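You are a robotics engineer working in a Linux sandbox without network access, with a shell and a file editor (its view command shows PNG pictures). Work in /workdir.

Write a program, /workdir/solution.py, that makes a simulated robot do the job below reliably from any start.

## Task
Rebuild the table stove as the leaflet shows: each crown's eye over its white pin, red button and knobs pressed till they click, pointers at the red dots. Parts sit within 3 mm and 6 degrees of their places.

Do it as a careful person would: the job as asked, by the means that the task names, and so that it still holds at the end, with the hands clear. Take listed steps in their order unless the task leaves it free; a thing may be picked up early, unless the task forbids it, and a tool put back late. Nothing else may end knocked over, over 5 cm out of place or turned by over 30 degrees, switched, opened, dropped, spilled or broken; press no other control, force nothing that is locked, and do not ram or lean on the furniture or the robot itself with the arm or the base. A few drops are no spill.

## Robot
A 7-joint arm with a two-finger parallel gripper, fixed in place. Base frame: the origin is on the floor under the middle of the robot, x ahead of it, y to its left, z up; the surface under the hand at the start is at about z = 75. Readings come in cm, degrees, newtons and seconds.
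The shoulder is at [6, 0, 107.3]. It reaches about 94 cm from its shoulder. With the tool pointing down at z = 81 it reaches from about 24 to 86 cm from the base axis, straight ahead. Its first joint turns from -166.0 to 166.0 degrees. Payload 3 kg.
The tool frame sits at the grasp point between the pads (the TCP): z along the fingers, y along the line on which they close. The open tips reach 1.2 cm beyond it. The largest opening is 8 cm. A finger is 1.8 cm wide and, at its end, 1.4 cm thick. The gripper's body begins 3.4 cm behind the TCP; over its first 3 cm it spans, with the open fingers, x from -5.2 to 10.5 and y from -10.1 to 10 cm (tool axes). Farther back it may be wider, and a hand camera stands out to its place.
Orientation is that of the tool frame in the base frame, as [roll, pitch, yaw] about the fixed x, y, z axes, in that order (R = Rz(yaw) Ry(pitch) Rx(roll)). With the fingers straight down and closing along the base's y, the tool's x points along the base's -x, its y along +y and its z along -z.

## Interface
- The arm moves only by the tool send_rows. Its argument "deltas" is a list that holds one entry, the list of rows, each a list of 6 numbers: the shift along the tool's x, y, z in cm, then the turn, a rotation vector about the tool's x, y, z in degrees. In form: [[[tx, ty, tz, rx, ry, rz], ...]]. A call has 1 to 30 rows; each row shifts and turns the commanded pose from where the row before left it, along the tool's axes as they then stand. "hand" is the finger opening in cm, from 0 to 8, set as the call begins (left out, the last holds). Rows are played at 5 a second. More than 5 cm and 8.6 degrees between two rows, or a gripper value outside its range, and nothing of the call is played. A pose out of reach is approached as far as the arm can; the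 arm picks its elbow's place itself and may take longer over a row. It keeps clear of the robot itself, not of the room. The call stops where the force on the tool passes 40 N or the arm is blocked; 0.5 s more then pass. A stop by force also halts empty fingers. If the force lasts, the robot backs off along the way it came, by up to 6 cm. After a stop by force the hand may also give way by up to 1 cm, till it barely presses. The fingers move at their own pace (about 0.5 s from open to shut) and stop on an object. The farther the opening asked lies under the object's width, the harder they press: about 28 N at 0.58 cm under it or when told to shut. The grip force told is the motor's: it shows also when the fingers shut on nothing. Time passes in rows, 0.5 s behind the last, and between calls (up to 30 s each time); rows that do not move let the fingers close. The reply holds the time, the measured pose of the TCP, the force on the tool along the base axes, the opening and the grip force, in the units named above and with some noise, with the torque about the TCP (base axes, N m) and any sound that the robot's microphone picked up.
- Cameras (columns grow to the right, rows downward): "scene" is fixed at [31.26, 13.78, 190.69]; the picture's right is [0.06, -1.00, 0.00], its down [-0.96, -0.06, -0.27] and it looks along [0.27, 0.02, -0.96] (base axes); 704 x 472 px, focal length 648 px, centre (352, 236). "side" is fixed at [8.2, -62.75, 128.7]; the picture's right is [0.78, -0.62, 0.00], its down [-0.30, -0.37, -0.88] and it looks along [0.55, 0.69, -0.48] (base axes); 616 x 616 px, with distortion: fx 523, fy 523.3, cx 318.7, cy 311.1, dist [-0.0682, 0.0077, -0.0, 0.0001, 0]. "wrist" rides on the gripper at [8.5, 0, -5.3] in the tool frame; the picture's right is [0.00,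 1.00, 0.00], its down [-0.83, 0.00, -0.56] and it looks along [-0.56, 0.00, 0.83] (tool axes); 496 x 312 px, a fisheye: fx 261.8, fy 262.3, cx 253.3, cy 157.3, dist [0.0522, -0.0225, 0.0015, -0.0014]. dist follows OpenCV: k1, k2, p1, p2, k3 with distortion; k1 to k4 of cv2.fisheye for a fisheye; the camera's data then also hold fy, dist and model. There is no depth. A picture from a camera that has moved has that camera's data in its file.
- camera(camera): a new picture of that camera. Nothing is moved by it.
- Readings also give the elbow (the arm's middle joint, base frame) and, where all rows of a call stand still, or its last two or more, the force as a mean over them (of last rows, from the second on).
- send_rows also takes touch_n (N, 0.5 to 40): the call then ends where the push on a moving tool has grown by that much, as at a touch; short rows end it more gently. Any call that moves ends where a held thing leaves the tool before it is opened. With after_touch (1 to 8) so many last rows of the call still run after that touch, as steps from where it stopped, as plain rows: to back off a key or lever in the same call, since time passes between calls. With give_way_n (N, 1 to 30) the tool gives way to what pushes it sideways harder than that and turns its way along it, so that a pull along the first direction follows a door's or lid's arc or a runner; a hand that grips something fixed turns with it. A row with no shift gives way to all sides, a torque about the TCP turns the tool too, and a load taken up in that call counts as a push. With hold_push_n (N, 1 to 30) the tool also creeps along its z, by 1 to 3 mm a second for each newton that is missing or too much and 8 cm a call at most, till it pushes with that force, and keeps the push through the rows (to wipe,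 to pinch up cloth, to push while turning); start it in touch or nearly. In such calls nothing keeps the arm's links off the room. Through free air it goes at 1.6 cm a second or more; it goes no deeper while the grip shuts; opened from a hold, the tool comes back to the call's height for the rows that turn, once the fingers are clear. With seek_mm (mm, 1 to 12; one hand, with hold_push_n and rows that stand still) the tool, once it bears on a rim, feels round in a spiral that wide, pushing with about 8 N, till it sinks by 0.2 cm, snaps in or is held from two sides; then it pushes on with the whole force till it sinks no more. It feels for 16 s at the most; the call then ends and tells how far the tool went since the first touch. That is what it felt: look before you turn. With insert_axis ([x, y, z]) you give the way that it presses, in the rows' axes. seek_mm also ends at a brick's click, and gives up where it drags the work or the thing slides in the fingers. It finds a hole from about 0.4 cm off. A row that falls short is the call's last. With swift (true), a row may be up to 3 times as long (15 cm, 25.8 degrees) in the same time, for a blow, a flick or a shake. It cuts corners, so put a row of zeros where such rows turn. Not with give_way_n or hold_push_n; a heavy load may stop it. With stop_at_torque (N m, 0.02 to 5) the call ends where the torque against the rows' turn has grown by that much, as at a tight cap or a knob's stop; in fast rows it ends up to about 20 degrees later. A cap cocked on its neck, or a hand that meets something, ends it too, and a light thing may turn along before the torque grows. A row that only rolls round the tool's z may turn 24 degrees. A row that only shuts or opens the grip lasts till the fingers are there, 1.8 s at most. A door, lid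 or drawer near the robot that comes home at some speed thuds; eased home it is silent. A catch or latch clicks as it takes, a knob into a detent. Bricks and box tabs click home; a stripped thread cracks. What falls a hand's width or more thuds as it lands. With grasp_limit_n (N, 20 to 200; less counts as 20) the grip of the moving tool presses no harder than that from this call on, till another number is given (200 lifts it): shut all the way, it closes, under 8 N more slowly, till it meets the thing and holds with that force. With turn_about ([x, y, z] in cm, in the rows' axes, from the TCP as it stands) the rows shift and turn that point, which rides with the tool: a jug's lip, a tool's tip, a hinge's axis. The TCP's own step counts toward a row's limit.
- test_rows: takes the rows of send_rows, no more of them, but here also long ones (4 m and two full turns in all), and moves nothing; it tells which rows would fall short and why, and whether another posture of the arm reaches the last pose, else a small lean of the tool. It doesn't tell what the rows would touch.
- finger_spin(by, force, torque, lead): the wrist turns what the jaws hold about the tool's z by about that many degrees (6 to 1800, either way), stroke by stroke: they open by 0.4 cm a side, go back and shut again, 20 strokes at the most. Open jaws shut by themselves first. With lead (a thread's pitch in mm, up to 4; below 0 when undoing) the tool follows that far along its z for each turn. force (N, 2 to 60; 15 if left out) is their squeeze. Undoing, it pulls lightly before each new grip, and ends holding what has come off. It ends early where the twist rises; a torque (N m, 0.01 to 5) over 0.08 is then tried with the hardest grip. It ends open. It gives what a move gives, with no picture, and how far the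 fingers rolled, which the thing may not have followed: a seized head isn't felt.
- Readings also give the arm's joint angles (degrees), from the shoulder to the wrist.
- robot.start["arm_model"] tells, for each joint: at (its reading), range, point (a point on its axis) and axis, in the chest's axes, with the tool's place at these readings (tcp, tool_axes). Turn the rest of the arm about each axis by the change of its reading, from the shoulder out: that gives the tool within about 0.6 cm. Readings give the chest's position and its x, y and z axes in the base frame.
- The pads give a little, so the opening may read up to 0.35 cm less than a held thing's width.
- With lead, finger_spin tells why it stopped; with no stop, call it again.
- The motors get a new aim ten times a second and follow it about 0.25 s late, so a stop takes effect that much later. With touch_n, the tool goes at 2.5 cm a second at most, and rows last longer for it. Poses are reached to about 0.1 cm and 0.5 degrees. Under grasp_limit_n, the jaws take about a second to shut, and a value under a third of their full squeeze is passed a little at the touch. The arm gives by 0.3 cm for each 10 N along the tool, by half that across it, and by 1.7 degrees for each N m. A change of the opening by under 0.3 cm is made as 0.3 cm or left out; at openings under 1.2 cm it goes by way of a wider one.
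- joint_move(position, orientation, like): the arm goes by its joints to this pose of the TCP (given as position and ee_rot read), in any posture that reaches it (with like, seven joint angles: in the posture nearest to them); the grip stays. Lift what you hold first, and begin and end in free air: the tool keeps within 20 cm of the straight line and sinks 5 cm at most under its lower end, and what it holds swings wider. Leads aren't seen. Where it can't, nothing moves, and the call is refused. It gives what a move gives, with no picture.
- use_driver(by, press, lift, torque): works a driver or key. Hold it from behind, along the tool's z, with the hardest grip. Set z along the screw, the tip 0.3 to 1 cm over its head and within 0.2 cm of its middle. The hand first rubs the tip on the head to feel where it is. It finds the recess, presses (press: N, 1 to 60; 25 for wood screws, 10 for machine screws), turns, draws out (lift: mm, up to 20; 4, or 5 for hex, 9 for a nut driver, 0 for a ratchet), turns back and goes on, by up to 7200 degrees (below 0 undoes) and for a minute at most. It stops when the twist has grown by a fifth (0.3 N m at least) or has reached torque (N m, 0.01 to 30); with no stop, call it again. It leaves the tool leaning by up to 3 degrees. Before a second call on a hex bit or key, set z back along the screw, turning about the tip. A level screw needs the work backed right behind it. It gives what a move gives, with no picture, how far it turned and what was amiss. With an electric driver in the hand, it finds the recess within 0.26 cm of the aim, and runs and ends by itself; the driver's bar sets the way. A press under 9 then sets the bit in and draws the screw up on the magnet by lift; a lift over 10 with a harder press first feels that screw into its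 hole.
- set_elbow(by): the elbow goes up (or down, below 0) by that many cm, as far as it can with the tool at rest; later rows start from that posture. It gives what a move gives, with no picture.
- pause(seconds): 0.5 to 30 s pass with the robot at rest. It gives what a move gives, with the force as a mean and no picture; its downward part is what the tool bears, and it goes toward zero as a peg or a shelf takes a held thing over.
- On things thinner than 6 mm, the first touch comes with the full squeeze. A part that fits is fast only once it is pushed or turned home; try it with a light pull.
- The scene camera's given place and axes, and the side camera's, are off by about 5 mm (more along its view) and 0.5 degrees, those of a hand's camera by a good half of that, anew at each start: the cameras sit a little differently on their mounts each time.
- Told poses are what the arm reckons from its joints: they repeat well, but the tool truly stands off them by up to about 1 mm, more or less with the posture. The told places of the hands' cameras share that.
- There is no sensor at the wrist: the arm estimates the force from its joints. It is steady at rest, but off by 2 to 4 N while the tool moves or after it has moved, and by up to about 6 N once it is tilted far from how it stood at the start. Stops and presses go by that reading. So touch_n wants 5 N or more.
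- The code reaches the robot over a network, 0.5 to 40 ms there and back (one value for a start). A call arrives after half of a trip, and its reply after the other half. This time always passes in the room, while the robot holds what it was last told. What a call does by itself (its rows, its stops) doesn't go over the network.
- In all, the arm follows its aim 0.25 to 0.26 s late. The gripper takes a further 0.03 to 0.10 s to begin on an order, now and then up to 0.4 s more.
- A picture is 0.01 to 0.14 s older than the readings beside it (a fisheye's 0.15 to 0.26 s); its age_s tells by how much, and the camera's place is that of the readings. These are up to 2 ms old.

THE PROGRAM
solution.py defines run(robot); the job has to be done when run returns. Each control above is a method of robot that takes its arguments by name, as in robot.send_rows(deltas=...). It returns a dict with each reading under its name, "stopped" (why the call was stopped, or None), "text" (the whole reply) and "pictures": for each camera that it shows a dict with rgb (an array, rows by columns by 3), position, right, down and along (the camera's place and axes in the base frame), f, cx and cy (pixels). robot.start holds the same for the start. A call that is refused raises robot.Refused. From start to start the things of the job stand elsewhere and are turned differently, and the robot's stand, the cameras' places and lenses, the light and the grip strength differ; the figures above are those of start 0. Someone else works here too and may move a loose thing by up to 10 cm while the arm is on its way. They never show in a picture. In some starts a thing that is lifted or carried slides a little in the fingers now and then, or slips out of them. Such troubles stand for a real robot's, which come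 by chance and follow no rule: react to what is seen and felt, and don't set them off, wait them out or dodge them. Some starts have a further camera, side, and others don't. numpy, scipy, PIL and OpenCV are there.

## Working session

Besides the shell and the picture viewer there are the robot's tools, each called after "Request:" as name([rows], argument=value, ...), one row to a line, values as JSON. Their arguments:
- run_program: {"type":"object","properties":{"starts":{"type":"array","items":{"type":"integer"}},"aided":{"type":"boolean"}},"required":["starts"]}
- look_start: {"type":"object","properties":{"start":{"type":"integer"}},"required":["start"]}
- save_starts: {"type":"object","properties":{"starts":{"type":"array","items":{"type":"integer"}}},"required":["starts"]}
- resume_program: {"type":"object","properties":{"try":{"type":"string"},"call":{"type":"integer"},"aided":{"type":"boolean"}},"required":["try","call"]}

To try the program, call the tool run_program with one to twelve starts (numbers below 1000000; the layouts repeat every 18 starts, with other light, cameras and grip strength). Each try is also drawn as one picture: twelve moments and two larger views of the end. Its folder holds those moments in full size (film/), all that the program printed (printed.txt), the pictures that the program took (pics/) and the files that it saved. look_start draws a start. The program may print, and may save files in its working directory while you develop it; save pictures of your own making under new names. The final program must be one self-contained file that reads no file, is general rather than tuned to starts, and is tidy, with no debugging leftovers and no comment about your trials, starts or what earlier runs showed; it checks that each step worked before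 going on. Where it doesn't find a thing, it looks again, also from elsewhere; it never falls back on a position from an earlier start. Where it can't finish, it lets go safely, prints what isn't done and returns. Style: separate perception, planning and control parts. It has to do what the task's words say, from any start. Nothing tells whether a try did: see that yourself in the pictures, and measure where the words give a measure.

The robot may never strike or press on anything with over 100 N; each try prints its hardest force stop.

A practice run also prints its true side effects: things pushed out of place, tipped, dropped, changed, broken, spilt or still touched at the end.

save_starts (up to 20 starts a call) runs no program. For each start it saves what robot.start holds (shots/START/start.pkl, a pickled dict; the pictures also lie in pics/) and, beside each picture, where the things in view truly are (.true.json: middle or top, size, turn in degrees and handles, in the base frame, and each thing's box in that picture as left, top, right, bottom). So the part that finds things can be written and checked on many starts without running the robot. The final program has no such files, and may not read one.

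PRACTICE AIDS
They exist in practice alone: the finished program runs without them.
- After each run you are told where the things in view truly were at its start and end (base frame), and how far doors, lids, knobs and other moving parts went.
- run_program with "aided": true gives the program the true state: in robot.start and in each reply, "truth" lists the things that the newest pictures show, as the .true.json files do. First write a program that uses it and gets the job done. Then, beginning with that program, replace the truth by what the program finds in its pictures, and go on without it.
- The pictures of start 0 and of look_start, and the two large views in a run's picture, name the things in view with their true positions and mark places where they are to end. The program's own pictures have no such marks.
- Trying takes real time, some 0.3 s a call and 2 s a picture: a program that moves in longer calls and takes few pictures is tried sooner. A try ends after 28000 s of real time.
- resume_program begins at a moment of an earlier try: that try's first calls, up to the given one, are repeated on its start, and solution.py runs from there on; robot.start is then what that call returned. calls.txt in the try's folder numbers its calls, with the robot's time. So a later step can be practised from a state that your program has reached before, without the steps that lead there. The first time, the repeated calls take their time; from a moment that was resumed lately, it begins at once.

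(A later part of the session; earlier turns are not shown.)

View /workdir/v/a.png

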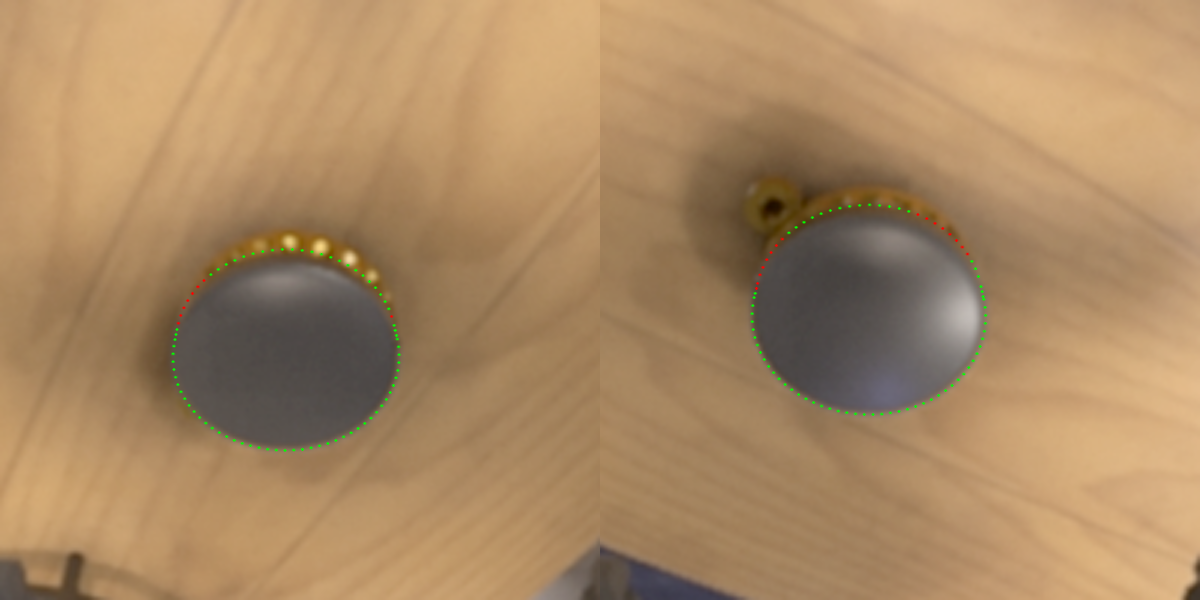

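```bash
cd /workdir; for r in 061_start55 061_start69; do echo == $r; grep -v "  fit in\|  identify\|  refit\|turn in\|is_home\|sits_well" runs/$r/log.txt | awk -F'[# ]' '$2>=380 && $2<700' | cut -c1-190 | grep -v "find_snag\|swing_to\|track\|draw_in" | head -85; done
```

```text
== 061_start55
#386 t632    ! stopped in row 3: the held thing left the tool; the commande None [47.81, -25.39, 79.02] [-0.6, 1.8, 0.0] 0.02 
#396 t645    tug 0.02 39.0:-1 39.8:0 40.5:1 41.3:0 42.1:2 42.7:0 43.5:0 44.2:1 45.0:-0 45.7:1 46.5:2 47.1:5 47.8:1! 45.9:-2 46.5:-0 47.3:1 48.0:-1 48.7:-1 49.5:1 50.2:1 51.0:-1 51.6:0 52.4:-
#399 t655 advance ==== right pan support False
#406 t666 examine right pan support at [ 26.8 -25.9  76.1] -> True (27.68 -25.71 74.18 yaw 3.5 lean 12.4)
#412 t681 look_at_cloth [ 37.9 -26.9  76.7] area 207 home [ 91.9 -20.2  76.7]
#412 t681 plan_pinch (41.83 -25.02 77.00 yaw -69.7 lean 171.0) head -0 lean 9 reach 39.2 bend 25 roll -35
#416 t693    ! stopped in row 19: the force on the tool changed by as much  None [41.94, -25.04, 76.93] [0.3, 1.4, 0.3] 6.99 
#418 t701 pinch_up [41.93, -24.94, 76.67] [-0.4, 1.6, 8.4] width 0.27
#418 t701 plan_pull 10 (39.37 -24.20 77.90 yaw 144.0 lean 171.0) head 144 lean 9 reach 36.6 bend 24 roll -180 -> (62.76 -23.41 80.94 yaw 0.0 lean 180.0) head 158 lean 0 reach 52.9 bend 34 ro
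#438 t732    tug 0.25 39.3:1 40.1:3 40.7:5 41.4:9 42.6:2 43.0:5 43.9:6 44.3:9 45.0:17 46.5:4 46.9:3 47.4:6 48.1:10 48.8:17 50.4:-0 50.5:2 51.3:1 51.9:0 52.7:1
#441 t741 advance ==== right pan support False
#448 t753 examine right pan support at [ 27.2 -25.7  76.2] -> True (27.92 -25.16 74.17 yaw -0.2 lean 11.7)
#451 t760 look_at_cloth [ 48.2 -24.9  76.7] area 210 home [ 91.9 -20.2  76.7]
#451 t760 plan_cloth_release (91.90 -20.15 79.50 yaw 166.8 lean 141.0) head 167 lean 39 reach 70.5 bend 14 roll -180
#455 t772    ! stopped in row 21: the force on the tool changed by as much  None [48.35, -24.9, 77.57] [0.3, 0.5, 0.9] 6.99 
#457 t778 pinch_up [48.31, -24.95, 76.72] [-0.7, 2.6, 8.0] width 0.21
#462 t791 advance ==== right pan support False
#472 t809 examine right pan support at [ 27.5 -25.2  76.2] -> True (27.93 -25.13 74.17 yaw -0.2 lean 11.6)
#475 t816 look_at_cloth [ 93.8 -23.3  76.7] area 162 home [ 91.9 -20.2  76.7]
#475 t816 plan_cloth_release (91.90 -20.15 79.50 yaw 166.8 lean 141.0) head 167 lean 39 reach 70.5 bend 14 roll -180
#475 t816 rake_stroke (101.92 -36.44 75.89 yaw 121.6 lean 7.0) -> (96.79 -28.09 75.89 yaw 121.6 lean 7.0)
#475 t816 plan_grasp right pan support NONE
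#475 t816 plan_grasp right pan support NONE
#475 t816 plan_grasp right pan support NONE
#475 t816 plan_grasp right pan support NONE
#475 t816 >>> The right pan support: the cloth is out of reach.
#481 t827 examine right pan support at [ 27.5 -25.1  76.1] -> True (27.93 -25.12 74.18 yaw -0.2 lean 11.5)
#484 t833 look_at_cloth [ 93.8 -23.3  76.7] area 155 home [ 91.9 -20.2  76.7]
#484 t833 plan_cloth_release (91.90 -20.15 79.50 yaw 166.8 lean 141.0) head 167 lean 39 reach 70.5 bend 14 roll -180
#484 t833 rake_stroke (102.30 -37.87 75.89 yaw 120.4 lean 7.0) -> (96.64 -28.21 75.89 yaw 120.4 lean 7.0)
#484 t833 plan_grasp right pan support cost 1.0 [4.74 4.74 4.16 | -11.8 28.4 43.9] head -133 lean 39 reach 34.2 bend 43 roll 3
#496 t853 find_in_hand score 0.73 change [0.05 -0.02 0.01 | -0.1 -0.2 0.4] width 0.67
#496 t853 >>> The right pan support: there is no free way.
#497 t856 plan_set_down (39.34 -23.48 75.00 yaw -60.0 lean 0.0) head -15 lean 30 reach 49.7 bend 59 roll -8
#499 t862    ! stopped in row 23: the held thing left the tool; the command None [45.75, -25.11, 87.06] [1.6, 2.3, -0.5] 0.0 
#499 t862 >>> Letting go: it slipped out of the fingers.
#508 t876 examine right pan support at [ 39.3 -23.4  77. ] -> True (40.57 -24.52 75.11 yaw 20.6 lean 0.2)
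#517 t890 inspect ==== ['right pan support', 'left knob', 'right knob', 'red button']
#520 t898 look_at_cloth [ 93.8 -23.4  76.7] area 158 home [ 91.9 -20.2  76.7]
#520 t898 plan_cloth_release (91.90 -20.15 79.50 yaw 166.8 lean 141.0) head 167 lean 39 reach 70.5 bend 14 roll -180
#520 t898 rake_stroke (102.33 -37.81 75.89 yaw 120.6 lean 7.0) -> (96.64 -28.16 75.89 yaw 120.6 lean 7.0)
#520 t898 plan_grasp right pan support cost 1.0 [4.74 4.74 4.16 | -11.8 28.4 43.9] head 66 lean 30 reach 37.7 bend 36 roll -32
#532 t916 find_in_hand score 0.86 change [-0.09 -0.00 0.05 | 0.2 -0.3 -0.4] width 0.67
#535 t928    ! None None [90.89, -30.19, 85.65] [-1.2, 0.2, -3.2] 0.67 SHORT
#535 t928 >>> The right pan support: the arm fell short of its goal.
#536 t929 plan_set_down (72.27 -14.58 76.20 yaw 15.0 lean 0.0) head 60 lean 30 reach 66.8 bend 70 roll -48
#540 t940    ! stopped in row 16: the force on the tool changed by as much  None [75.6, -8.73, 80.36] [1.1, 0.2, 0.5] 0.67 
#551 t954 examine right pan support at [ 72.2 -14.6  78.2] -> True (72.23 -14.61 76.29 yaw 15.2 lean 0.1)
#560 t968 inspect ==== ['right pan support', 'left knob', 'right knob', 'red button']
#563 t976 look_at_cloth [ 93.7 -23.4  76.7] area 157 home [ 91.9 -20.2  76.7]
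#563 t976 plan_cloth_release (91.90 -20.15 79.50 yaw 166.8 lean 141.0) head 167 lean 39 reach 70.5 bend 14 roll -180
#563 t976 rake_stroke (101.99 -37.89 75.89 yaw 119.6 lean 7.0) -> (96.45 -28.15 75.89 yaw 119.6 lean 7.0)
#563 t976 plan_grasp right pan support cost 1.0 [4.74 4.74 4.16 | -11.8 28.4 43.9] head 60 lean 30 reach 66.8 bend 71 roll -48
#575 t993 find_in_hand score 0.87 change [0.08 -0.01 0.03 | 0.2 -0.2 -0.2] width 0.67
#578 t1004    ! None None [91.12, -29.59, 86.02] [-0.2, 0.4, -3.8] 0.67 SHORT
#578 t1004 >>> The right pan support: the arm fell short of its goal.
#579 t1005 plan_set_down (72.11 -14.60 76.20 yaw 15.0 lean 0.0) head 60 lean 30 reach 66.6 bend 70 roll -48
#583 t1016    ! stopped in row 16: the force on the tool changed by as much  None [75.4, -8.82, 80.48] [2.1, 2.0, 1.5] 0.67 
#594 t1030 examine right pan support at [ 72.1 -14.6  78.2] -> True (72.15 -14.60 76.29 yaw 15.4 lean 0.1)
#603 t1044 inspect ==== ['right pan support', 'left knob', 'right knob', 'red button']
#606 t1052 look_at_cloth [ 93.7 -23.4  76.7] area 157 home [ 91.9 -20.2  76.7]
#606 t1052 advance ==== right pan support False
#612 t1058 examine right pan support at [ 72.2 -14.6  78.3] -> True (72.15 -14.59 76.30 yaw 15.4 lean 0.2)
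#621 t1076 inspect ==== ['right pan support', 'left knob', 'right knob', 'red button']
#621 t1076 plan_grasp right pan support cost 0.0 [4.63 4.63 3.95 | 0.0 0.0 45.0] head 60 lean 0 reach 61.6 bend 44 roll -68
#633 t1098 find_in_hand score 0.78 change [-0.06 -0.01 0.12 | -0.1 0.1 -0.5] width 0.67
#638 t1107 find_in_hand score 0.76 change [-0.00 -0.07 -0.02 | 0.1 0.2 0.1] width 0.67
#642 t1112 find_in_hand score 0.69 change [-0.01 0.01 0.00 | -0.0 0.2 -0.1] width 0.67
#645 t1119    ! stopped in row 12: the force on the tool changed by as much  None [69.79, 7.49, 85.66] [1.2, 0.4, -0.6] 0.67 
#645 t1119 insert right pan support True left [-0.03 0.02 -0.08 | 0.1 0.1 0.1] head -45 lean 1 reach 55.6 bend 42 roll 51 j7 56.1
#650 t1125 advance ==== right pan support True
#659 t1137 examine left knob at [60.5 44.6 76.6] -> True (60.50 44.62 76.26 yaw -60.0 lean 0.1)
#659 t1137 plan_grasp left knob cost 2.6 [-0.49 0.00 2.65 | -37.4 0.0 176.1] head 120 lean 24 reach 64.5 bend 57 roll -58
#671 t1155 find_in_hand score 0.82 change [-0.01 0.01 0.08 | -0.5 0.3 -0.1] width 3.33
#671 t1155 >>> The left knob: it can't be seated as it is held.
#672 t1156 plan_set_down (45.26 50.72 75.00 yaw 150.0 lean 0.0) head -30 lean 24 reach 58.5 bend 48 roll 52
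#692 t1188 examine left knob at [45.4 50.7 75.4] -> True (45.38 50.75 75.06 yaw 149.5 lean 0.1)
== 061_start69
#380 t579    ! stopped in row 16: the force on the tool changed by as much  None [35.68, -20.58, 78.88] [0.3, 0.3, -1.7] 0.65 
#382 t582 advance ==== right pan support False
#391 t595 examine right pan support at [ 40.  -25.   77.1] -> True (40.03 -24.98 75.08 yaw 90.2 lean 0.3)
#397 t606 look_at_cloth [ 53.8 -25.2  76.7] area 249 home [ 92.1 -19.9  76.7]
#397 t606 plan_grasp right pan support cost 1.4 [4.70 4.70 4.12 | -21.2 -8.8 -133.6] head 45 lean 18 reach 36.3 bend 24 roll -136
#409 t622 find_in_hand score 0.64 change [0.03 -0.06 -0.11 | -0.4 -0.1 -0.7] width 0.65
#414 t633    ! stopped in row 16: the force on the tool changed by as much  None [21.85, -30.8, 77.18] [-1.2, -0.4, 0.9] 0.65 
#416 t636 advance ==== right pan support False
#424 t647 examine right pan support at [ 26.9 -26.   75.9] -> True (27.34 -26.01 74.11 yaw -0.2 lean 13.1)
#430 t662 look_at_cloth [ 39.1 -26.5  76.7] area 251 home [ 92.1 -19.9  76.7]
#430 t662 plan_pinch (42.33 -28.46 77.00 yaw -76.2 lean 174.0) head 0 lean 6 reach 40.5 bend 23 roll -38
#434 t673    ! stopped in row 20: the force on the tool changed by as much  None [42.45, -28.49, 76.6] [-0.2, -0.3, 1.3] 6.95 
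#436 t681 pinch_up [42.45, -28.5, 76.5] [-0.4, 0.1, 7.9] width 0.38
#436 t681 plan_pull 10 (38.80 -28.42 77.90 yaw 139.1 lean 171.0) head 139 lean 9 reach 38.7 bend 26 roll -180 -> (62.16 -29.75 80.94 yaw 152.1 lean 174.0) head 152 lean 6 reach 53.1 bend 27 
#456 t711    tug 0.23 38.8:-0 39.5:2 40.3:0 41.0:1 41.8:1 42.6:2 43.2:2 44.0:2 44.7:2 45.5:3 46.0:6 46.9:11 47.7:10 48.3:15 49.2:14 49.7:20 51.4:0 51.5:0 52.0:1
#459 t720 advance ==== right pan support False
#466 t730 examine right pan support at [ 26.9 -26.   76.1] -> True (27.95 -26.63 74.13 yaw 0.1 lean 11.5)
#469 t738 look_at_cloth [ 47.5 -30.4  76.7] area 178 home [ 92.1 -19.9  76.7]
#469 t738 plan_cloth_release (92.12 -19.93 79.50 yaw 167.0 lean 141.0) head 167 lean 39 reach 70.7 bend 15 roll -180
#473 t752    ! stopped in row 24: the force on the tool changed by as much  None [47.69, -30.34, 76.69] [-0.5, 0.8, 0.8] 6.99 
#475 t761 pinch_up [47.71, -30.38, 76.63] [-1.4, 1.3, 9.8] width 0.42
#480 t774 advance ==== right pan support False
#488 t786 examine right pan support at [ 27.5 -26.6  76.1] -> True (27.96 -26.64 74.14 yaw 0.1 lean 11.5)
#491 t793 look_at_cloth [ 95.4 -19.9  76.7] area 157 home [ 92.1 -19.9  76.7]
#491 t793 plan_cloth_release (92.12 -19.93 79.50 yaw 167.0 lean 141.0) head 167 lean 39 reach 70.7 bend 15 roll -180
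#491 t793 rake_stroke (109.50 -19.92 75.89 yaw -180.0 lean 7.0) -> (101.10 -19.93 75.89 yaw -180.0 lean 7.0)
#491 t793 plan_grasp right pan support NONE
#491 t793 plan_grasp right pan support NONE
#491 t793 plan_grasp right pan support NONE
#491 t793 >>> The right pan support: the cloth is out of reach.
#498 t805 examine right pan support at [ 27.6 -26.6  76.1] -> True (27.95 -26.62 74.16 yaw 0.1 lean 11.5)
#501 t811 look_at_cloth [ 95.2 -20.3  76.7] area 151 home [ 92.1 -19.9  76.7]
#501 t811 plan_cloth_release (92.12 -19.93 79.50 yaw 167.0 lean 141.0) head 167 lean 39 reach 70.7 bend 15 roll -180
#501 t811 rake_stroke (109.33 -22.14 75.89 yaw 172.7 lean 7.0) -> (100.99 -21.07 75.89 yaw 172.7 lean 7.0)
#501 t811 plan_grasp right pan support NONE
#501 t811 plan_grasp right pan support NONE
#501 t811 plan_grasp right pan support NONE
#501 t811 >>> The right pan support: the cloth is out of reach.
#507 t822 examine right pan support at [ 27.5 -26.6  76.1] -> True (27.96 -26.64 74.15 yaw 0.1 lean 11.5)
#510 t829 look_at_cloth [ 95.2 -20.4  76.7] area 150 home [ 92.1 -19.9  76.7]
#510 t829 plan_cloth_release (92.12 -19.93 79.50 yaw 167.0 lean 141.0) head 167 lean 39 reach 70.7 bend 15 roll -180
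#510 t829 rake_stroke (109.34 -22.28 75.89 yaw 172.2 lean 7.0) -> (101.02 -21.15 75.89 yaw 172.2 lean 7.0)
#510 t829 plan_grasp right pan support NONE
#510 t829 plan_grasp right pan support NONE
#510 t829 plan_grasp right pan support NONE
#510 t829 >>> The right pan support: the cloth is out of reach.
#516 t840 examine right pan support at [ 27.6 -26.6  76.1] -> True (27.97 -26.63 74.14 yaw 0.1 lean 11.6)
#519 t847 look_at_cloth [ 95.2 -20.3  76.7] area 150 home [ 92.1 -19.9  76.7]
#519 t847 plan_cloth_release (92.12 -19.93 79.50 yaw 167.0 lean 141.0) head 167 lean 39 reach 70.7 bend 15 roll -180
#519 t847 rake_stroke (109.34 -22.19 75.89 yaw 172.6 lean 7.0) -> (101.01 -21.10 75.89 yaw 172.6 lean 7.0)
#519 t847 plan_grasp right pan support NONE
#519 t847 plan_grasp right pan support NONE
#519 t847 plan_grasp right pan support NONE
#519 t847 >>> The right pan support: the cloth is out of reach.
#525 t858 examine right pan support at [ 27.6 -26.6  76.1] -> True (27.97 -26.62 74.14 yaw 0.2 lean 11.5)
#528 t865 look_at_cloth [ 95.2 -20.4  76.7] area 150 home [ 92.1 -19.9  76.7]
#528 t865 advance ==== right pan support False
#536 t881 examine right pan support at [ 27.6 -26.6  76.1] -> True (27.97 -26.63 74.14 yaw 0.1 lean 11.5)
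#546 t900 inspect ==== ['right pan support', 'left knob', 'right knob', 'red button']
#546 t900 plan_grasp right pan support cost 0.4 [4.70 4.70 4.12 | -7.1 17.1 44.6] head -44 lean 13 reach 36.5 bend 29 roll -21
#557 t922 find_in_hand score 0.66 change [0.03 -0.01 0.04 | -0.2 0.2 0.2] width 0.67
#562 t933 find_in_hand score 0.75 change [0.03 -0.03 -0.03 | -0.2 -0.1 0.6] width 0.67
#565 t937 find_in_hand score 0.76 change [-0.02 0.01 -0.00 | 0.1 0.1 -0.0] width 0.67
#570 t946 insert right pan support True left [0.00 0.04 -0.03 | 0.2 0.2 -0.1] head -46 lean 18 reach 60.0 bend 61 roll 40 j7 35.0
#575 t953 advance ==== right pan support True
#584 t965 examine left knob at [60.4 44.6 76.6] -> True (60.45 44.62 76.23 yaw -60.1 lean 0.1)
#584 t965 plan_grasp left knob cost 2.2 [-0.25 0.00 2.72 | -18.8 0.0 179.0] head 120 lean 12 reach 63.1 bend 49 roll -68
#597 t982 find_in_hand score 0.89 change [0.12 -0.02 -0.03 | 0.4 -0.2 0.7] width 3.34
#602 t988 find_in_hand score 0.89 change [-0.02 0.00 0.01 | -0.1 -0.2 -0.1] width 3.34
#606 t991 find_in_hand score 0.88 change [-0.01 -0.01 -0.03 | -0.0 0.1 -0.1] width 3.34
#610 t999    ! stopped in row 19: the force on the tool changed by as much  None [53.41, 30.02, 84.57] [-0.4, -1.2, 0.5] 3.34 
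#616 t1004    ! None snap [53.38, 30.03, 84.44] [-7.1, -6.1, 20.6] 3.34 
#617 t1005 insert left knob True left [-0.06 -0.02 0.05 | -0.3 0.3 0.0] head 90 lean 12 reach 50.0 bend 43 roll -44 j7 -40.5
#622 t1011 advance ==== left knob True
#631 t1022 examine right knob at [63.3 -2.7 76.6] -> True (63.26 -2.64 76.21 yaw -0.0 lean 0.2)
#631 t1022 plan_grasp right knob cost 0.0 [0.00 0.13 2.74 | -4.7 4.7 89.9] head 90 lean 6 reach 49.2 bend 28 roll -80
#644 t1040 find_in_hand score 0.76 change [0.15 -0.01 -0.07 | -0.2 -1.7 -0.3] width 1.22
#648 t1046 find_in_hand score 0.77 change [-0.02 -0.03 0.05 | -0.5 -0.4 -0.2] width 1.22
#652 t1049 find_in_hand score 0.69 change [-0.03 -0.01 -0.01 | 0.4 0.3 0.5] width 1.22
#656 t1055    ! stopped in row 9: the force on the tool changed by as much a None [53.43, 12.22, 85.73] [0.4, 0.2, -0.9] 1.22 
#657 t1058    ! stopped in row 15: the force on the tool changed by as much  None [53.41, 12.21, 84.64] [0.6, -1.9, 1.7] 1.22 
#662 t1063    ! None snap [53.43, 12.2, 84.5] [-6.4, -2.1, 17.2] 1.22 
#663 t1064 insert right knob True left [-0.04 0.00 0.01 | -0.1 0.5 0.2] head -0 lean 5 reach 41.9 bend 33 roll 12 j7 11.9
#668 t1070 advance ==== right knob True
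#677 t1080 examine red button at [53.5 -4.9 77.1] -> True (53.48 -4.88 76.18 yaw -53.9 lean 0.0)
```

```bash
cd /workdir; for f in runs/0[4-6]*/log.txt; do grep "look_at_cloth\|plan_cloth_release\|rake_stroke\|pinch_up" $f | awk -v f=$f '/plan_cloth_release/{p=1} p{print f": "$0}' | cut -c6-150 | head -9; done
```

```text
041_start15/log.txt: #116 t577 plan_cloth_release (92.09 -19.89 79.50 yaw 167.0 lean 141.0) head 167 lean 39 reach 70.6 bend 15 roll -180
041_start15/log.txt: #150 t643 look_at_cloth [ 84.  -25.6  76.7] area 331 home [ 92.2 -19.9  76.7]
041_start15/log.txt: #184 t690 look_at_cloth [ 68.9 -15.2  76.7] area 438 home [ 92.2 -19.9  76.7]
041_start15/log.txt: #196 t725 plan_cloth_release (92.08 -19.82 79.50 yaw 167.0 lean 141.0) head 167 lean 39 reach 70.6 bend 15 roll -180
041_start15/log.txt: #238 t808 look_at_cloth [ 90.1 -19.6  76.7] area 275 home [ 92.2 -19.9  76.7]
041_start15/log.txt: #272 t860 look_at_cloth [ 64.9 -20.6  76.7] area 439 home [ 92.2 -19.9  76.7]
041_start15/log.txt: #286 t897 plan_cloth_release (92.15 -19.89 79.50 yaw 167.0 lean 141.0) head 167 lean 39 reach 70.7 bend 15 roll -180
041_start15/log.txt: #319 t964 look_at_cloth [ 89.2 -21.9  76.7] area 210 home [ 92.2 -19.9  76.7]
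041_start15/log.txt: #325 t972 rake_stroke (73.19 -32.34 75.89 yaw 33.2 lean 7.0) -> (83.15 -25.83 77.09 yaw 33.2 lean 7.0)
042_start2/log.txt: #112 t767 plan_cloth_release (90.62 -24.85 79.50 yaw 163.6 lean 141.0) head 164 lean 39 reach 70.5 bend 14 roll -180
042_start2/log.txt: #146 t832 look_at_cloth [ 94.1 -25.1  76.7] area 141 home [ 96.8 -24.9  76.7]
042_start2/log.txt: #179 t888 look_at_cloth [ 54.2 -16.2  76.7] area 204 home [ 96.8 -24.9  76.7]
042_start2/log.txt: #220 t980 look_at_cloth [ 66.9 -21.9  76.7] area 172 home [ 96.8 -24.9  76.7]
042_start2/log.txt: #254 t1032 look_at_cloth [ 57.4 -20.3  76.7] area 187 home [ 96.8 -24.9  76.7]
042_start2/log.txt: #264 t1060 plan_cloth_release (90.28 -23.39 79.50 yaw 164.5 lean 147.0) head 165 lean 33 reach 70.5 bend 22 roll -180
042_start2/log.txt: #298 t1125 look_at_cloth [ 93.4 -25.3  76.7] area 187 home [ 96.8 -24.9  76.7]
042_start2/log.txt: #331 t1175 look_at_cloth [67.4 -8.6 76.7] area 223 home [ 96.8 -24.9  76.7]
042_start2/log.txt: #354 t1208 look_at_cloth [67.3 -8.7 76.7] area 231 home [ 96.8 -24.9  76.7]
046_start2/log.txt: #130 t784 plan_cloth_release (89.07 -26.36 79.50 yaw 162.4 lean 150.0) head 162 lean 30 reach 70.6 bend 26 roll -180
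046_start2/log.txt: #147 t824 look_at_cloth [ 90.6 -29.   76.7] area 207 home [ 96.8 -24.9  76.7]
046_start2/log.txt: #147 t824 plan_cloth_release fmt TypeError("'NoneType' object is not subscriptable")
046_start2/log.txt: #153 t838 rake_stroke (77.17 -37.62 75.89 yaw 32.8 lean 7.0) -> (89.53 -29.65 75.89 yaw 32.8 lean 7.0)
046_start2/log.txt: #184 t902 look_at_cloth [ 94.6 -24.6  76.7] area 194 home [ 96.8 -24.9  76.7]
048_start15/log.txt: #165 t642 plan_cloth_release (91.97 -19.90 79.50 yaw 167.0 lean 141.0) head 167 lean 39 reach 70.5 bend 14 roll -180
048_start15/log.txt: #171 t660 pinch_up [50.84, -26.8, 76.5] [0.1, 0.8, 8.1] width 0.87
048_start15/log.txt: #182 t681 look_at_cloth [ 92.1 -22.5  76.7] area 224 home [ 92.2 -19.9  76.7]
050_start7/log.txt: #183 t654 plan_cloth_release (75.77 53.04 79.50 yaw -142.8 lean 147.0) head -143 lean 33 reach 70.6 bend 23 roll -180
050_start7/log.txt: #189 t670 pinch_up [45.04, 53.37, 76.87] [1.0, -2.3, 7.6] width 0.34
050_start7/log.txt: #199 t686 look_at_cloth [73.2 55.6 76.7] area 358 home [91.1 52.9 76.7]
050_start7/log.txt: #199 t686 plan_cloth_release (74.70 55.37 79.50 yaw -141.1 lean 141.0) head -141 lean 39 reach 70.5 bend 14 roll -180
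050_start7/log.txt: #205 t696 rake_stroke (53.94 58.49 77.09 yaw -8.6 lean 7.0) -> (83.02 54.11 75.89 yaw -8.6 lean 7.0)
050_start7/log.txt: #239 t764 look_at_cloth [82.5 54.2 76.7] area 410 home [91.1 52.9 76.7]
050_start7/log.txt: #239 t764 plan_cloth_release fmt TypeError("'NoneType' object is not subscriptable")
050_start7/log.txt: #245 t773 rake_stroke (61.55 57.47 77.09 yaw -8.8 lean 7.0) -> (82.30 54.26 75.89 yaw -8.8 lean 7.0)
050_start7/log.txt: #276 t839 look_at_cloth [84.  53.8 76.7] area 419 home [91.1 52.9 76.7]
051_start7/log.txt: #166 t716 plan_cloth_release (75.45 53.89 79.50 yaw -142.2 lean 144.0) head -142 lean 36 reach 70.5 bend 18 roll -180
051_start7/log.txt: #172 t735 pinch_up [55.34, 55.29, 78.71] [-0.4, 0.1, 7.8] width 0.74
051_start7/log.txt: #192 t776 look_at_cloth [76.1 49.5 76.7] area 272 home [91.1 52.9 76.7]
051_start7/log.txt: #192 t776 plan_cloth_release (78.79 50.14 79.50 yaw -145.4 lean 141.0) head -145 lean 39 reach 70.7 bend 15 roll -180
051_start7/log.txt: #198 t787 rake_stroke (60.40 46.00 77.09 yaw 12.7 lean 7.0) -> (82.93 51.08 75.89 yaw 12.7 lean 7.0)
051_start7/log.txt: #232 t854 look_at_cloth [94.5 57.8 76.7] area 317 home [91.1 52.9 76.7]
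051_start7/log.txt: #232 t854 plan_cloth_release False
051_start7/log.txt: #238 t863 rake_stroke (105.72 73.55 75.89 yaw -125.4 lean 7.0) -> (96.40 60.43 75.89 yaw -125.4 lean 7.0)
051_start7/log.txt: #241 t870 look_at_cloth [94.5 57.8 76.7] area 316 home [91.1 52.9 76.7]
052_start7/log.txt: #192 t729 plan_cloth_release (76.60 52.41 79.50 yaw -143.4 lean 144.0) head -143 lean 36 reach 70.5 bend 18 roll -180
052_start7/log.txt: #198 t747 pinch_up [47.68, 51.52, 76.83] [-3.8, -1.5, 8.8] width 0.4
052_start7/log.txt: #208 t767 look_at_cloth [78.5 54.5 76.7] area 211 home [91.  52.9 76.7]
052_start7/log.txt: #208 t767 plan_cloth_release False
052_start7/log.txt: #214 t779 rake_stroke (63.10 56.38 77.09 yaw -7.1 lean 7.0) -> (82.55 53.97 75.89 yaw -7.1 lean 7.0)
052_start7/log.txt: #247 t847 look_at_cloth [87.6 54.5 76.7] area 229 home [91.  52.9 76.7]
052_start7/log.txt: #247 t847 plan_cloth_release False
052_start7/log.txt: #253 t857 rake_stroke (71.75 61.83 75.89 yaw -24.8 lean 7.0) -> (82.55 56.84 75.89 yaw -24.8 lean 7.0)
052_start7/log.txt: #284 t922 look_at_cloth [87.4 54.6 76.7] area 236 home [91.  52.9 76.7]
053_start19/log.txt: #441 t729 plan_cloth_release (91.93 -20.02 79.50 yaw 166.9 lean 141.0) head 167 lean 39 reach 70.5 bend 14 roll -180
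053_start19/log.txt: #447 t751 pinch_up [45.95, -22.92, 76.7] [1.0, -1.2, 7.7] width 0.73
053_start19/log.txt: #458 t776 look_at_cloth [ 93.  -21.   76.7] area 131 home [ 91.9 -20.   76.7]
053_start20/log.txt: #418 t650 plan_cloth_release (89.74 -26.52 79.50 yaw 162.4 lean 144.0) head 162 lean 36 reach 70.4 bend 18 roll -180
053_start20/log.txt: #424 t674 pinch_up [51.09, -34.76, 76.35] [0.0, -1.7, 8.1] width 0.43
053_start20/log.txt: #435 t698 look_at_cloth [ 91.2 -27.8  76.7] area 192 home [ 96.8 -25.1  76.7]
053_start20/log.txt: #435 t698 plan_cloth_release False
053_start20/log.txt: #443 t712 rake_stroke (76.49 -34.94 75.89 yaw 26.0 lean 7.0) -> (89.07 -28.81 75.89 yaw 26.0 lean 7.0)
053_start20/log.txt: #473 t775 look_at_cloth [ 96.9 -24.2  76.7] area 192 home [ 96.8 -25.1  76.7]
053_start25/log.txt: #400 t626 plan_cloth_release (76.76 53.01 79.50 yaw -143.2 lean 141.0) head -143 lean 39 reach 70.7 bend 15 roll -180
053_start25/log.txt: #406 t643 pinch_up [48.11, 53.59, 77.72] [-0.4, 0.8, 7.6] width 0.82
053_start25/log.txt: #416 t668 look_at_cloth [79.2 54.1 76.7] area 232 home [91.1 52.8 76.7]
053_start25/log.txt: #416 t668 plan_cloth_release False
053_start25/log.txt: #422 t678 rake_stroke (62.54 55.90 77.09 yaw -6.2 lean 7.0) -> (82.73 53.71 75.89 yaw -6.2 lean 7.0)
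053_start25/log.txt: #447 t722 look_at_cloth [79.1 54.2 76.7] area 233 home [91.1 52.8 76.7]
053_start33/log.txt: #429 t659 plan_cloth_release (90.97 -20.14 79.50 yaw 166.7 lean 147.0) head 167 lean 33 reach 70.3 bend 21 roll -180
053_start33/log.txt: #435 t677 pinch_up [44.53, -28.18, 76.67] [1.0, -0.2, 8.2] width 0.44
053_start33/log.txt: #446 t702 look_at_cloth [ 93.5 -19.3  76.7] area 174 home [ 92.2 -19.9  76.7]
055_start25/log.txt: #567 t963 plan_cloth_release (75.84 53.52 79.50 yaw -142.5 lean 144.0) head -143 lean 36 reach 70.6 bend 18 roll -180
055_start25/log.txt: #574 t984 pinch_up [37.18, 55.58, 81.25] [-0.2, 0.6, 7.6] width 0.49
055_start25/log.txt: #591 t1025 look_at_cloth [77.7 54.3 76.7] area 225 home [91.1 52.7 76.7]
055_start25/log.txt: #591 t1025 plan_cloth_release False
055_start25/log.txt: #591 t1025 rake_stroke (59.57 56.37 77.09 yaw -6.6 lean 7.0) -> (82.52 53.73 75.89 yaw -6.6 lean 7.0)
055_start25/log.txt: #632 t1111 look_at_cloth [96.3 55.1 76.7] area 218 home [91.1 52.7 76.7]
055_start25/log.txt: #632 t1111 plan_cloth_release False
055_start25/log.txt: #632 t1111 rake_stroke (110.68 61.73 75.89 yaw -155.4 lean 7.0) -> (98.59 56.19 75.89 yaw -155.4 lean 7.0)
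055_start25/log.txt: #641 t1127 look_at_cloth [96.3 55.1 76.7] area 218 home [91.1 52.7 76.7]
055_start43/log.txt: #409 t653 plan_cloth_release (75.25 53.86 79.50 yaw -142.1 lean 144.0) head -142 lean 36 reach 70.3 bend 18 roll -180
055_start43/log.txt: #415 t670 pinch_up [52.28, 55.51, 77.92] [-2.3, 3.8, 7.9] width 0.61
055_start43/log.txt: #430 t697 look_at_cloth [77.3 55.9 76.7] area 266 home [91.2 52.9 76.7]
055_start43/log.txt: #430 t697 plan_cloth_release False
055_start43/log.txt: #430 t697 rake_stroke (61.66 59.34 77.09 yaw -12.2 lean 7.0) -> (82.86 54.74 75.89 yaw -12.2 lean 7.0)
055_start43/log.txt: #470 t777 look_at_cloth [89.6 52.7 76.7] area 284 home [91.2 52.9 76.7]
055_start61/log.txt: #414 t655 plan_cloth_release (74.18 54.64 79.50 yaw -141.3 lean 147.0) head -141 lean 33 reach 70.4 bend 22 roll -180
055_start61/log.txt: #420 t672 pinch_up [50.02, 57.58, 76.92] [0.1, 0.3, 8.0] width 0.42
055_start61/log.txt: #436 t701 look_at_cloth [78.4 56.2 76.7] area 239 home [91.  52.7 76.7]
055_start61/log.txt: #436 t701 plan_cloth_release False
055_start61/log.txt: #436 t701 rake_stroke (60.25 61.38 75.89 yaw -15.8 lean 7.0) -> (83.15 54.91 75.89 yaw -15.8 lean 7.0)
055_start61/log.txt: #476 t782 look_at_cloth [90.1 53.5 76.7] area 244 home [91.  52.7 76.7]
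055_start79/log.txt: #404 t677 plan_cloth_release (75.39 54.51 79.50 yaw -141.8 lean 141.0) head -142 lean 39 reach 70.5 bend 14 roll -180
055_start79/log.txt: #410 t694 pinch_up [52.57, 57.29, 77.42] [-4.1, 1.9, 8.1] width 0.52
055_start79/log.txt: #426 t722 look_at_cloth [77.4 56.9 76.7] area 248 home [91.2 52.7 76.7]
055_start79/log.txt: #426 t722 plan_cloth_release False
055_start79/log.txt: #426 t722 rake_stroke (60.27 62.12 75.89 yaw -16.9 lean 7.0) -> (83.04 55.19 75.89 yaw -16.9 lean 7.0)
055_start79/log.txt: #466 t802 look_at_cloth [89.3 54.9 76.7] area 276 home [91.2 52.7 76.7]
061_start25/log.txt: #427 t681 plan_cloth_release (73.79 55.71 79.50 yaw -140.6 lean 144.0) head -141 lean 36 reach 70.4 bend 18 roll -180
061_start25/log.txt: #433 t701 pinch_up [49.11, 60.01, 76.61] [0.6, -0.2, 8.0] width 0.49
061_start25/log.txt: #449 t730 look_at_cloth [75.7 58.5 76.7] area 233 home [91.1 52.7 76.7]
061_start25/log.txt: #449 t730 plan_cloth_release False
061_start25/log.txt: #449 t730 rake_stroke (60.64 64.13 75.89 yaw -20.5 lean 7.0) -> (82.93 55.78 75.89 yaw -20.5 lean 7.0)
061_start25/log.txt: #489 t808 look_at_cloth [83.1 55.1 76.7] area 276 home [91.1 52.7 76.7]
061_start25/log.txt: #489 t808 plan_cloth_release False
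061_start25/log.txt: #489 t808 rake_stroke (64.29 60.68 75.89 yaw -16.5 lean 7.0) -> (83.08 55.11 75.89 yaw -16.5 lean 7.0)
061_start25/log.txt: #526 t885 look_at_cloth [84.8 54.6 76.7] area 290 home [91.1 52.7 76.7]
061_start37/log.txt: #466 t771 plan_cloth_release (91.66 -20.16 79.50 yaw 166.8 lean 144.0) head 167 lean 36 reach 70.6 bend 19 roll -180
061_start37/log.txt: #473 t791 pinch_up [53.88, -22.38, 77.84] [-0.1, -9.3, 7.7] width 0.79
061_start37/log.txt: #489 t824 look_at_cloth [ 93.1 -20.4  76.7] area 179 home [ 91.7 -20.2  76.7]
061_start51/log.txt: #471 t758 plan_cloth_release (92.12 -19.98 79.50 yaw 166.9 lean 141.0) head 167 lean 39 reach 70.7 bend 15 roll -180
061_start51/log.txt: #477 t782 pinch_up [51.82, -28.88, 76.56] [-1.1, -0.3, 8.3] width 0.39
061_start51/log.txt: #493 t814 look_at_cloth [ 94.1 -20.2  76.7] area 166 home [ 92.1 -20.   76.7]
061_start55/log.txt: #451 t760 plan_cloth_release (91.90 -20.15 79.50 yaw 166.8 lean 141.0) head 167 lean 39 reach 70.5 bend 14 roll -180
061_start55/log.txt: #457 t778 pinch_up [48.31, -24.95, 76.72] [-0.7, 2.6, 8.0] width 0.21
061_start55/log.txt: #475 t816 look_at_cloth [ 93.8 -23.3  76.7] area 162 home [ 91.9 -20.2  76.7]
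061_start55/log.txt: #475 t816 plan_cloth_release (91.90 -20.15 79.50 yaw 166.8 lean 141.0) head 167 lean 39 reach 70.5 bend 14 roll -180
061_start55/log.txt: #475 t816 rake_stroke (101.92 -36.44 75.89 yaw 121.6 lean 7.0) -> (96.79 -28.09 75.89 yaw 121.6 lean 7.0)
061_start55/log.txt: #484 t833 look_at_cloth [ 93.8 -23.3  76.7] area 155 home [ 91.9 -20.2  76.7]
061_start55/log.txt: #484 t833 plan_cloth_release (91.90 -20.15 79.50 yaw 166.8 lean 141.0) head 167 lean 39 reach 70.5 bend 14 roll -180
061_start55/log.txt: #484 t833 rake_stroke (102.30 -37.87 75.89 yaw 120.4 lean 7.0) -> (96.64 -28.21 75.89 yaw 120.4 lean 7.0)
061_start55/log.txt: #520 t898 look_at_cloth [ 93.8 -23.4  76.7] area 158 home [ 91.9 -20.2  76.7]
061_start56/log.txt: #472 t763 plan_cloth_release (90.06 -24.95 79.50 yaw 163.5 lean 147.0) head 163 lean 33 reach 70.7 bend 23 roll -180
061_start56/log.txt: #479 t787 pinch_up [58.62, -24.22, 77.68] [-1.0, 0.3, 8.0] width 0.61
061_start56/log.txt: #495 t820 look_at_cloth [ 91.8 -26.8  76.7] area 198 home [ 96.9 -25.1  76.7]
061_start56/log.txt: #495 t820 plan_cloth_release False
061_start56/log.txt: #495 t820 rake_stroke (75.28 -32.36 77.09 yaw 18.5 lean 7.0) -> (88.56 -27.93 75.89 yaw 18.5 lean 7.0)
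061_start56/log.txt: #531 t892 look_at_cloth [ 96.2 -25.1  76.7] area 182 home [ 96.9 -25.1  76.7]
061_start69/log.txt: #469 t738 plan_cloth_release (92.12 -19.93 79.50 yaw 167.0 lean 141.0) head 167 lean 39 reach 70.7 bend 15 roll -180
061_start69/log.txt: #475 t761 pinch_up [47.71, -30.38, 76.63] [-1.4, 1.3, 9.8] width 0.42
061_start69/log.txt: #491 t793 look_at_cloth [ 95.4 -19.9  76.7] area 157 home [ 92.1 -19.9  76.7]
061_start69/log.txt: #491 t793 plan_cloth_release (92.12 -19.93 79.50 yaw 167.0 lean 141.0) head 167 lean 39 reach 70.7 bend 15 roll -180
061_start69/log.txt: #491 t793 rake_stroke (109.50 -19.92 75.89 yaw -180.0 lean 7.0) -> (101.10 -19.93 75.89 yaw -180.0 lean 7.0)
061_start69/log.txt: #501 t811 look_at_cloth [ 95.2 -20.3  76.7] area 151 home [ 92.1 -19.9  76.7]
061_start69/log.txt: #501 t811 plan_cloth_release (92.12 -19.93 79.50 yaw 167.0 lean 141.0) head 167 lean 39 reach 70.7 bend 15 roll -180
061_start69/log.txt: #501 t811 rake_stroke (109.33 -22.14 75.89 yaw 172.7 lean 7.0) -> (100.99 -21.07 75.89 yaw 172.7 lean 7.0)
061_start69/log.txt: #510 t829 look_at_cloth [ 95.2 -20.4  76.7] area 150 home [ 92.1 -19.9  76.7]
061_start97/log.txt: #436 t718 plan_cloth_release (76.90 52.23 79.50 yaw -143.6 lean 144.0) head -144 lean 36 reach 70.7 bend 19 roll -180
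061_start97/log.txt: #442 t740 pinch_up [48.6, 50.65, 77.72] [-2.1, -0.9, 7.8] width 0.74
061_start97/log.txt: #458 t768 look_at_cloth [79.5 53.6 76.7] area 247 home [91.1 53.1 76.7]
061_start97/log.txt: #458 t768 plan_cloth_release False
061_start97/log.txt: #458 t768 rake_stroke (63.63 54.22 77.09 yaw -2.4 lean 7.0) -> (82.51 53.44 75.89 yaw -2.4 lean 7.0)
061_start97/log.txt: #497 t848 look_at_cloth [88.3 52.1 76.7] area 320 home [91.1 53.1 76.7]
```

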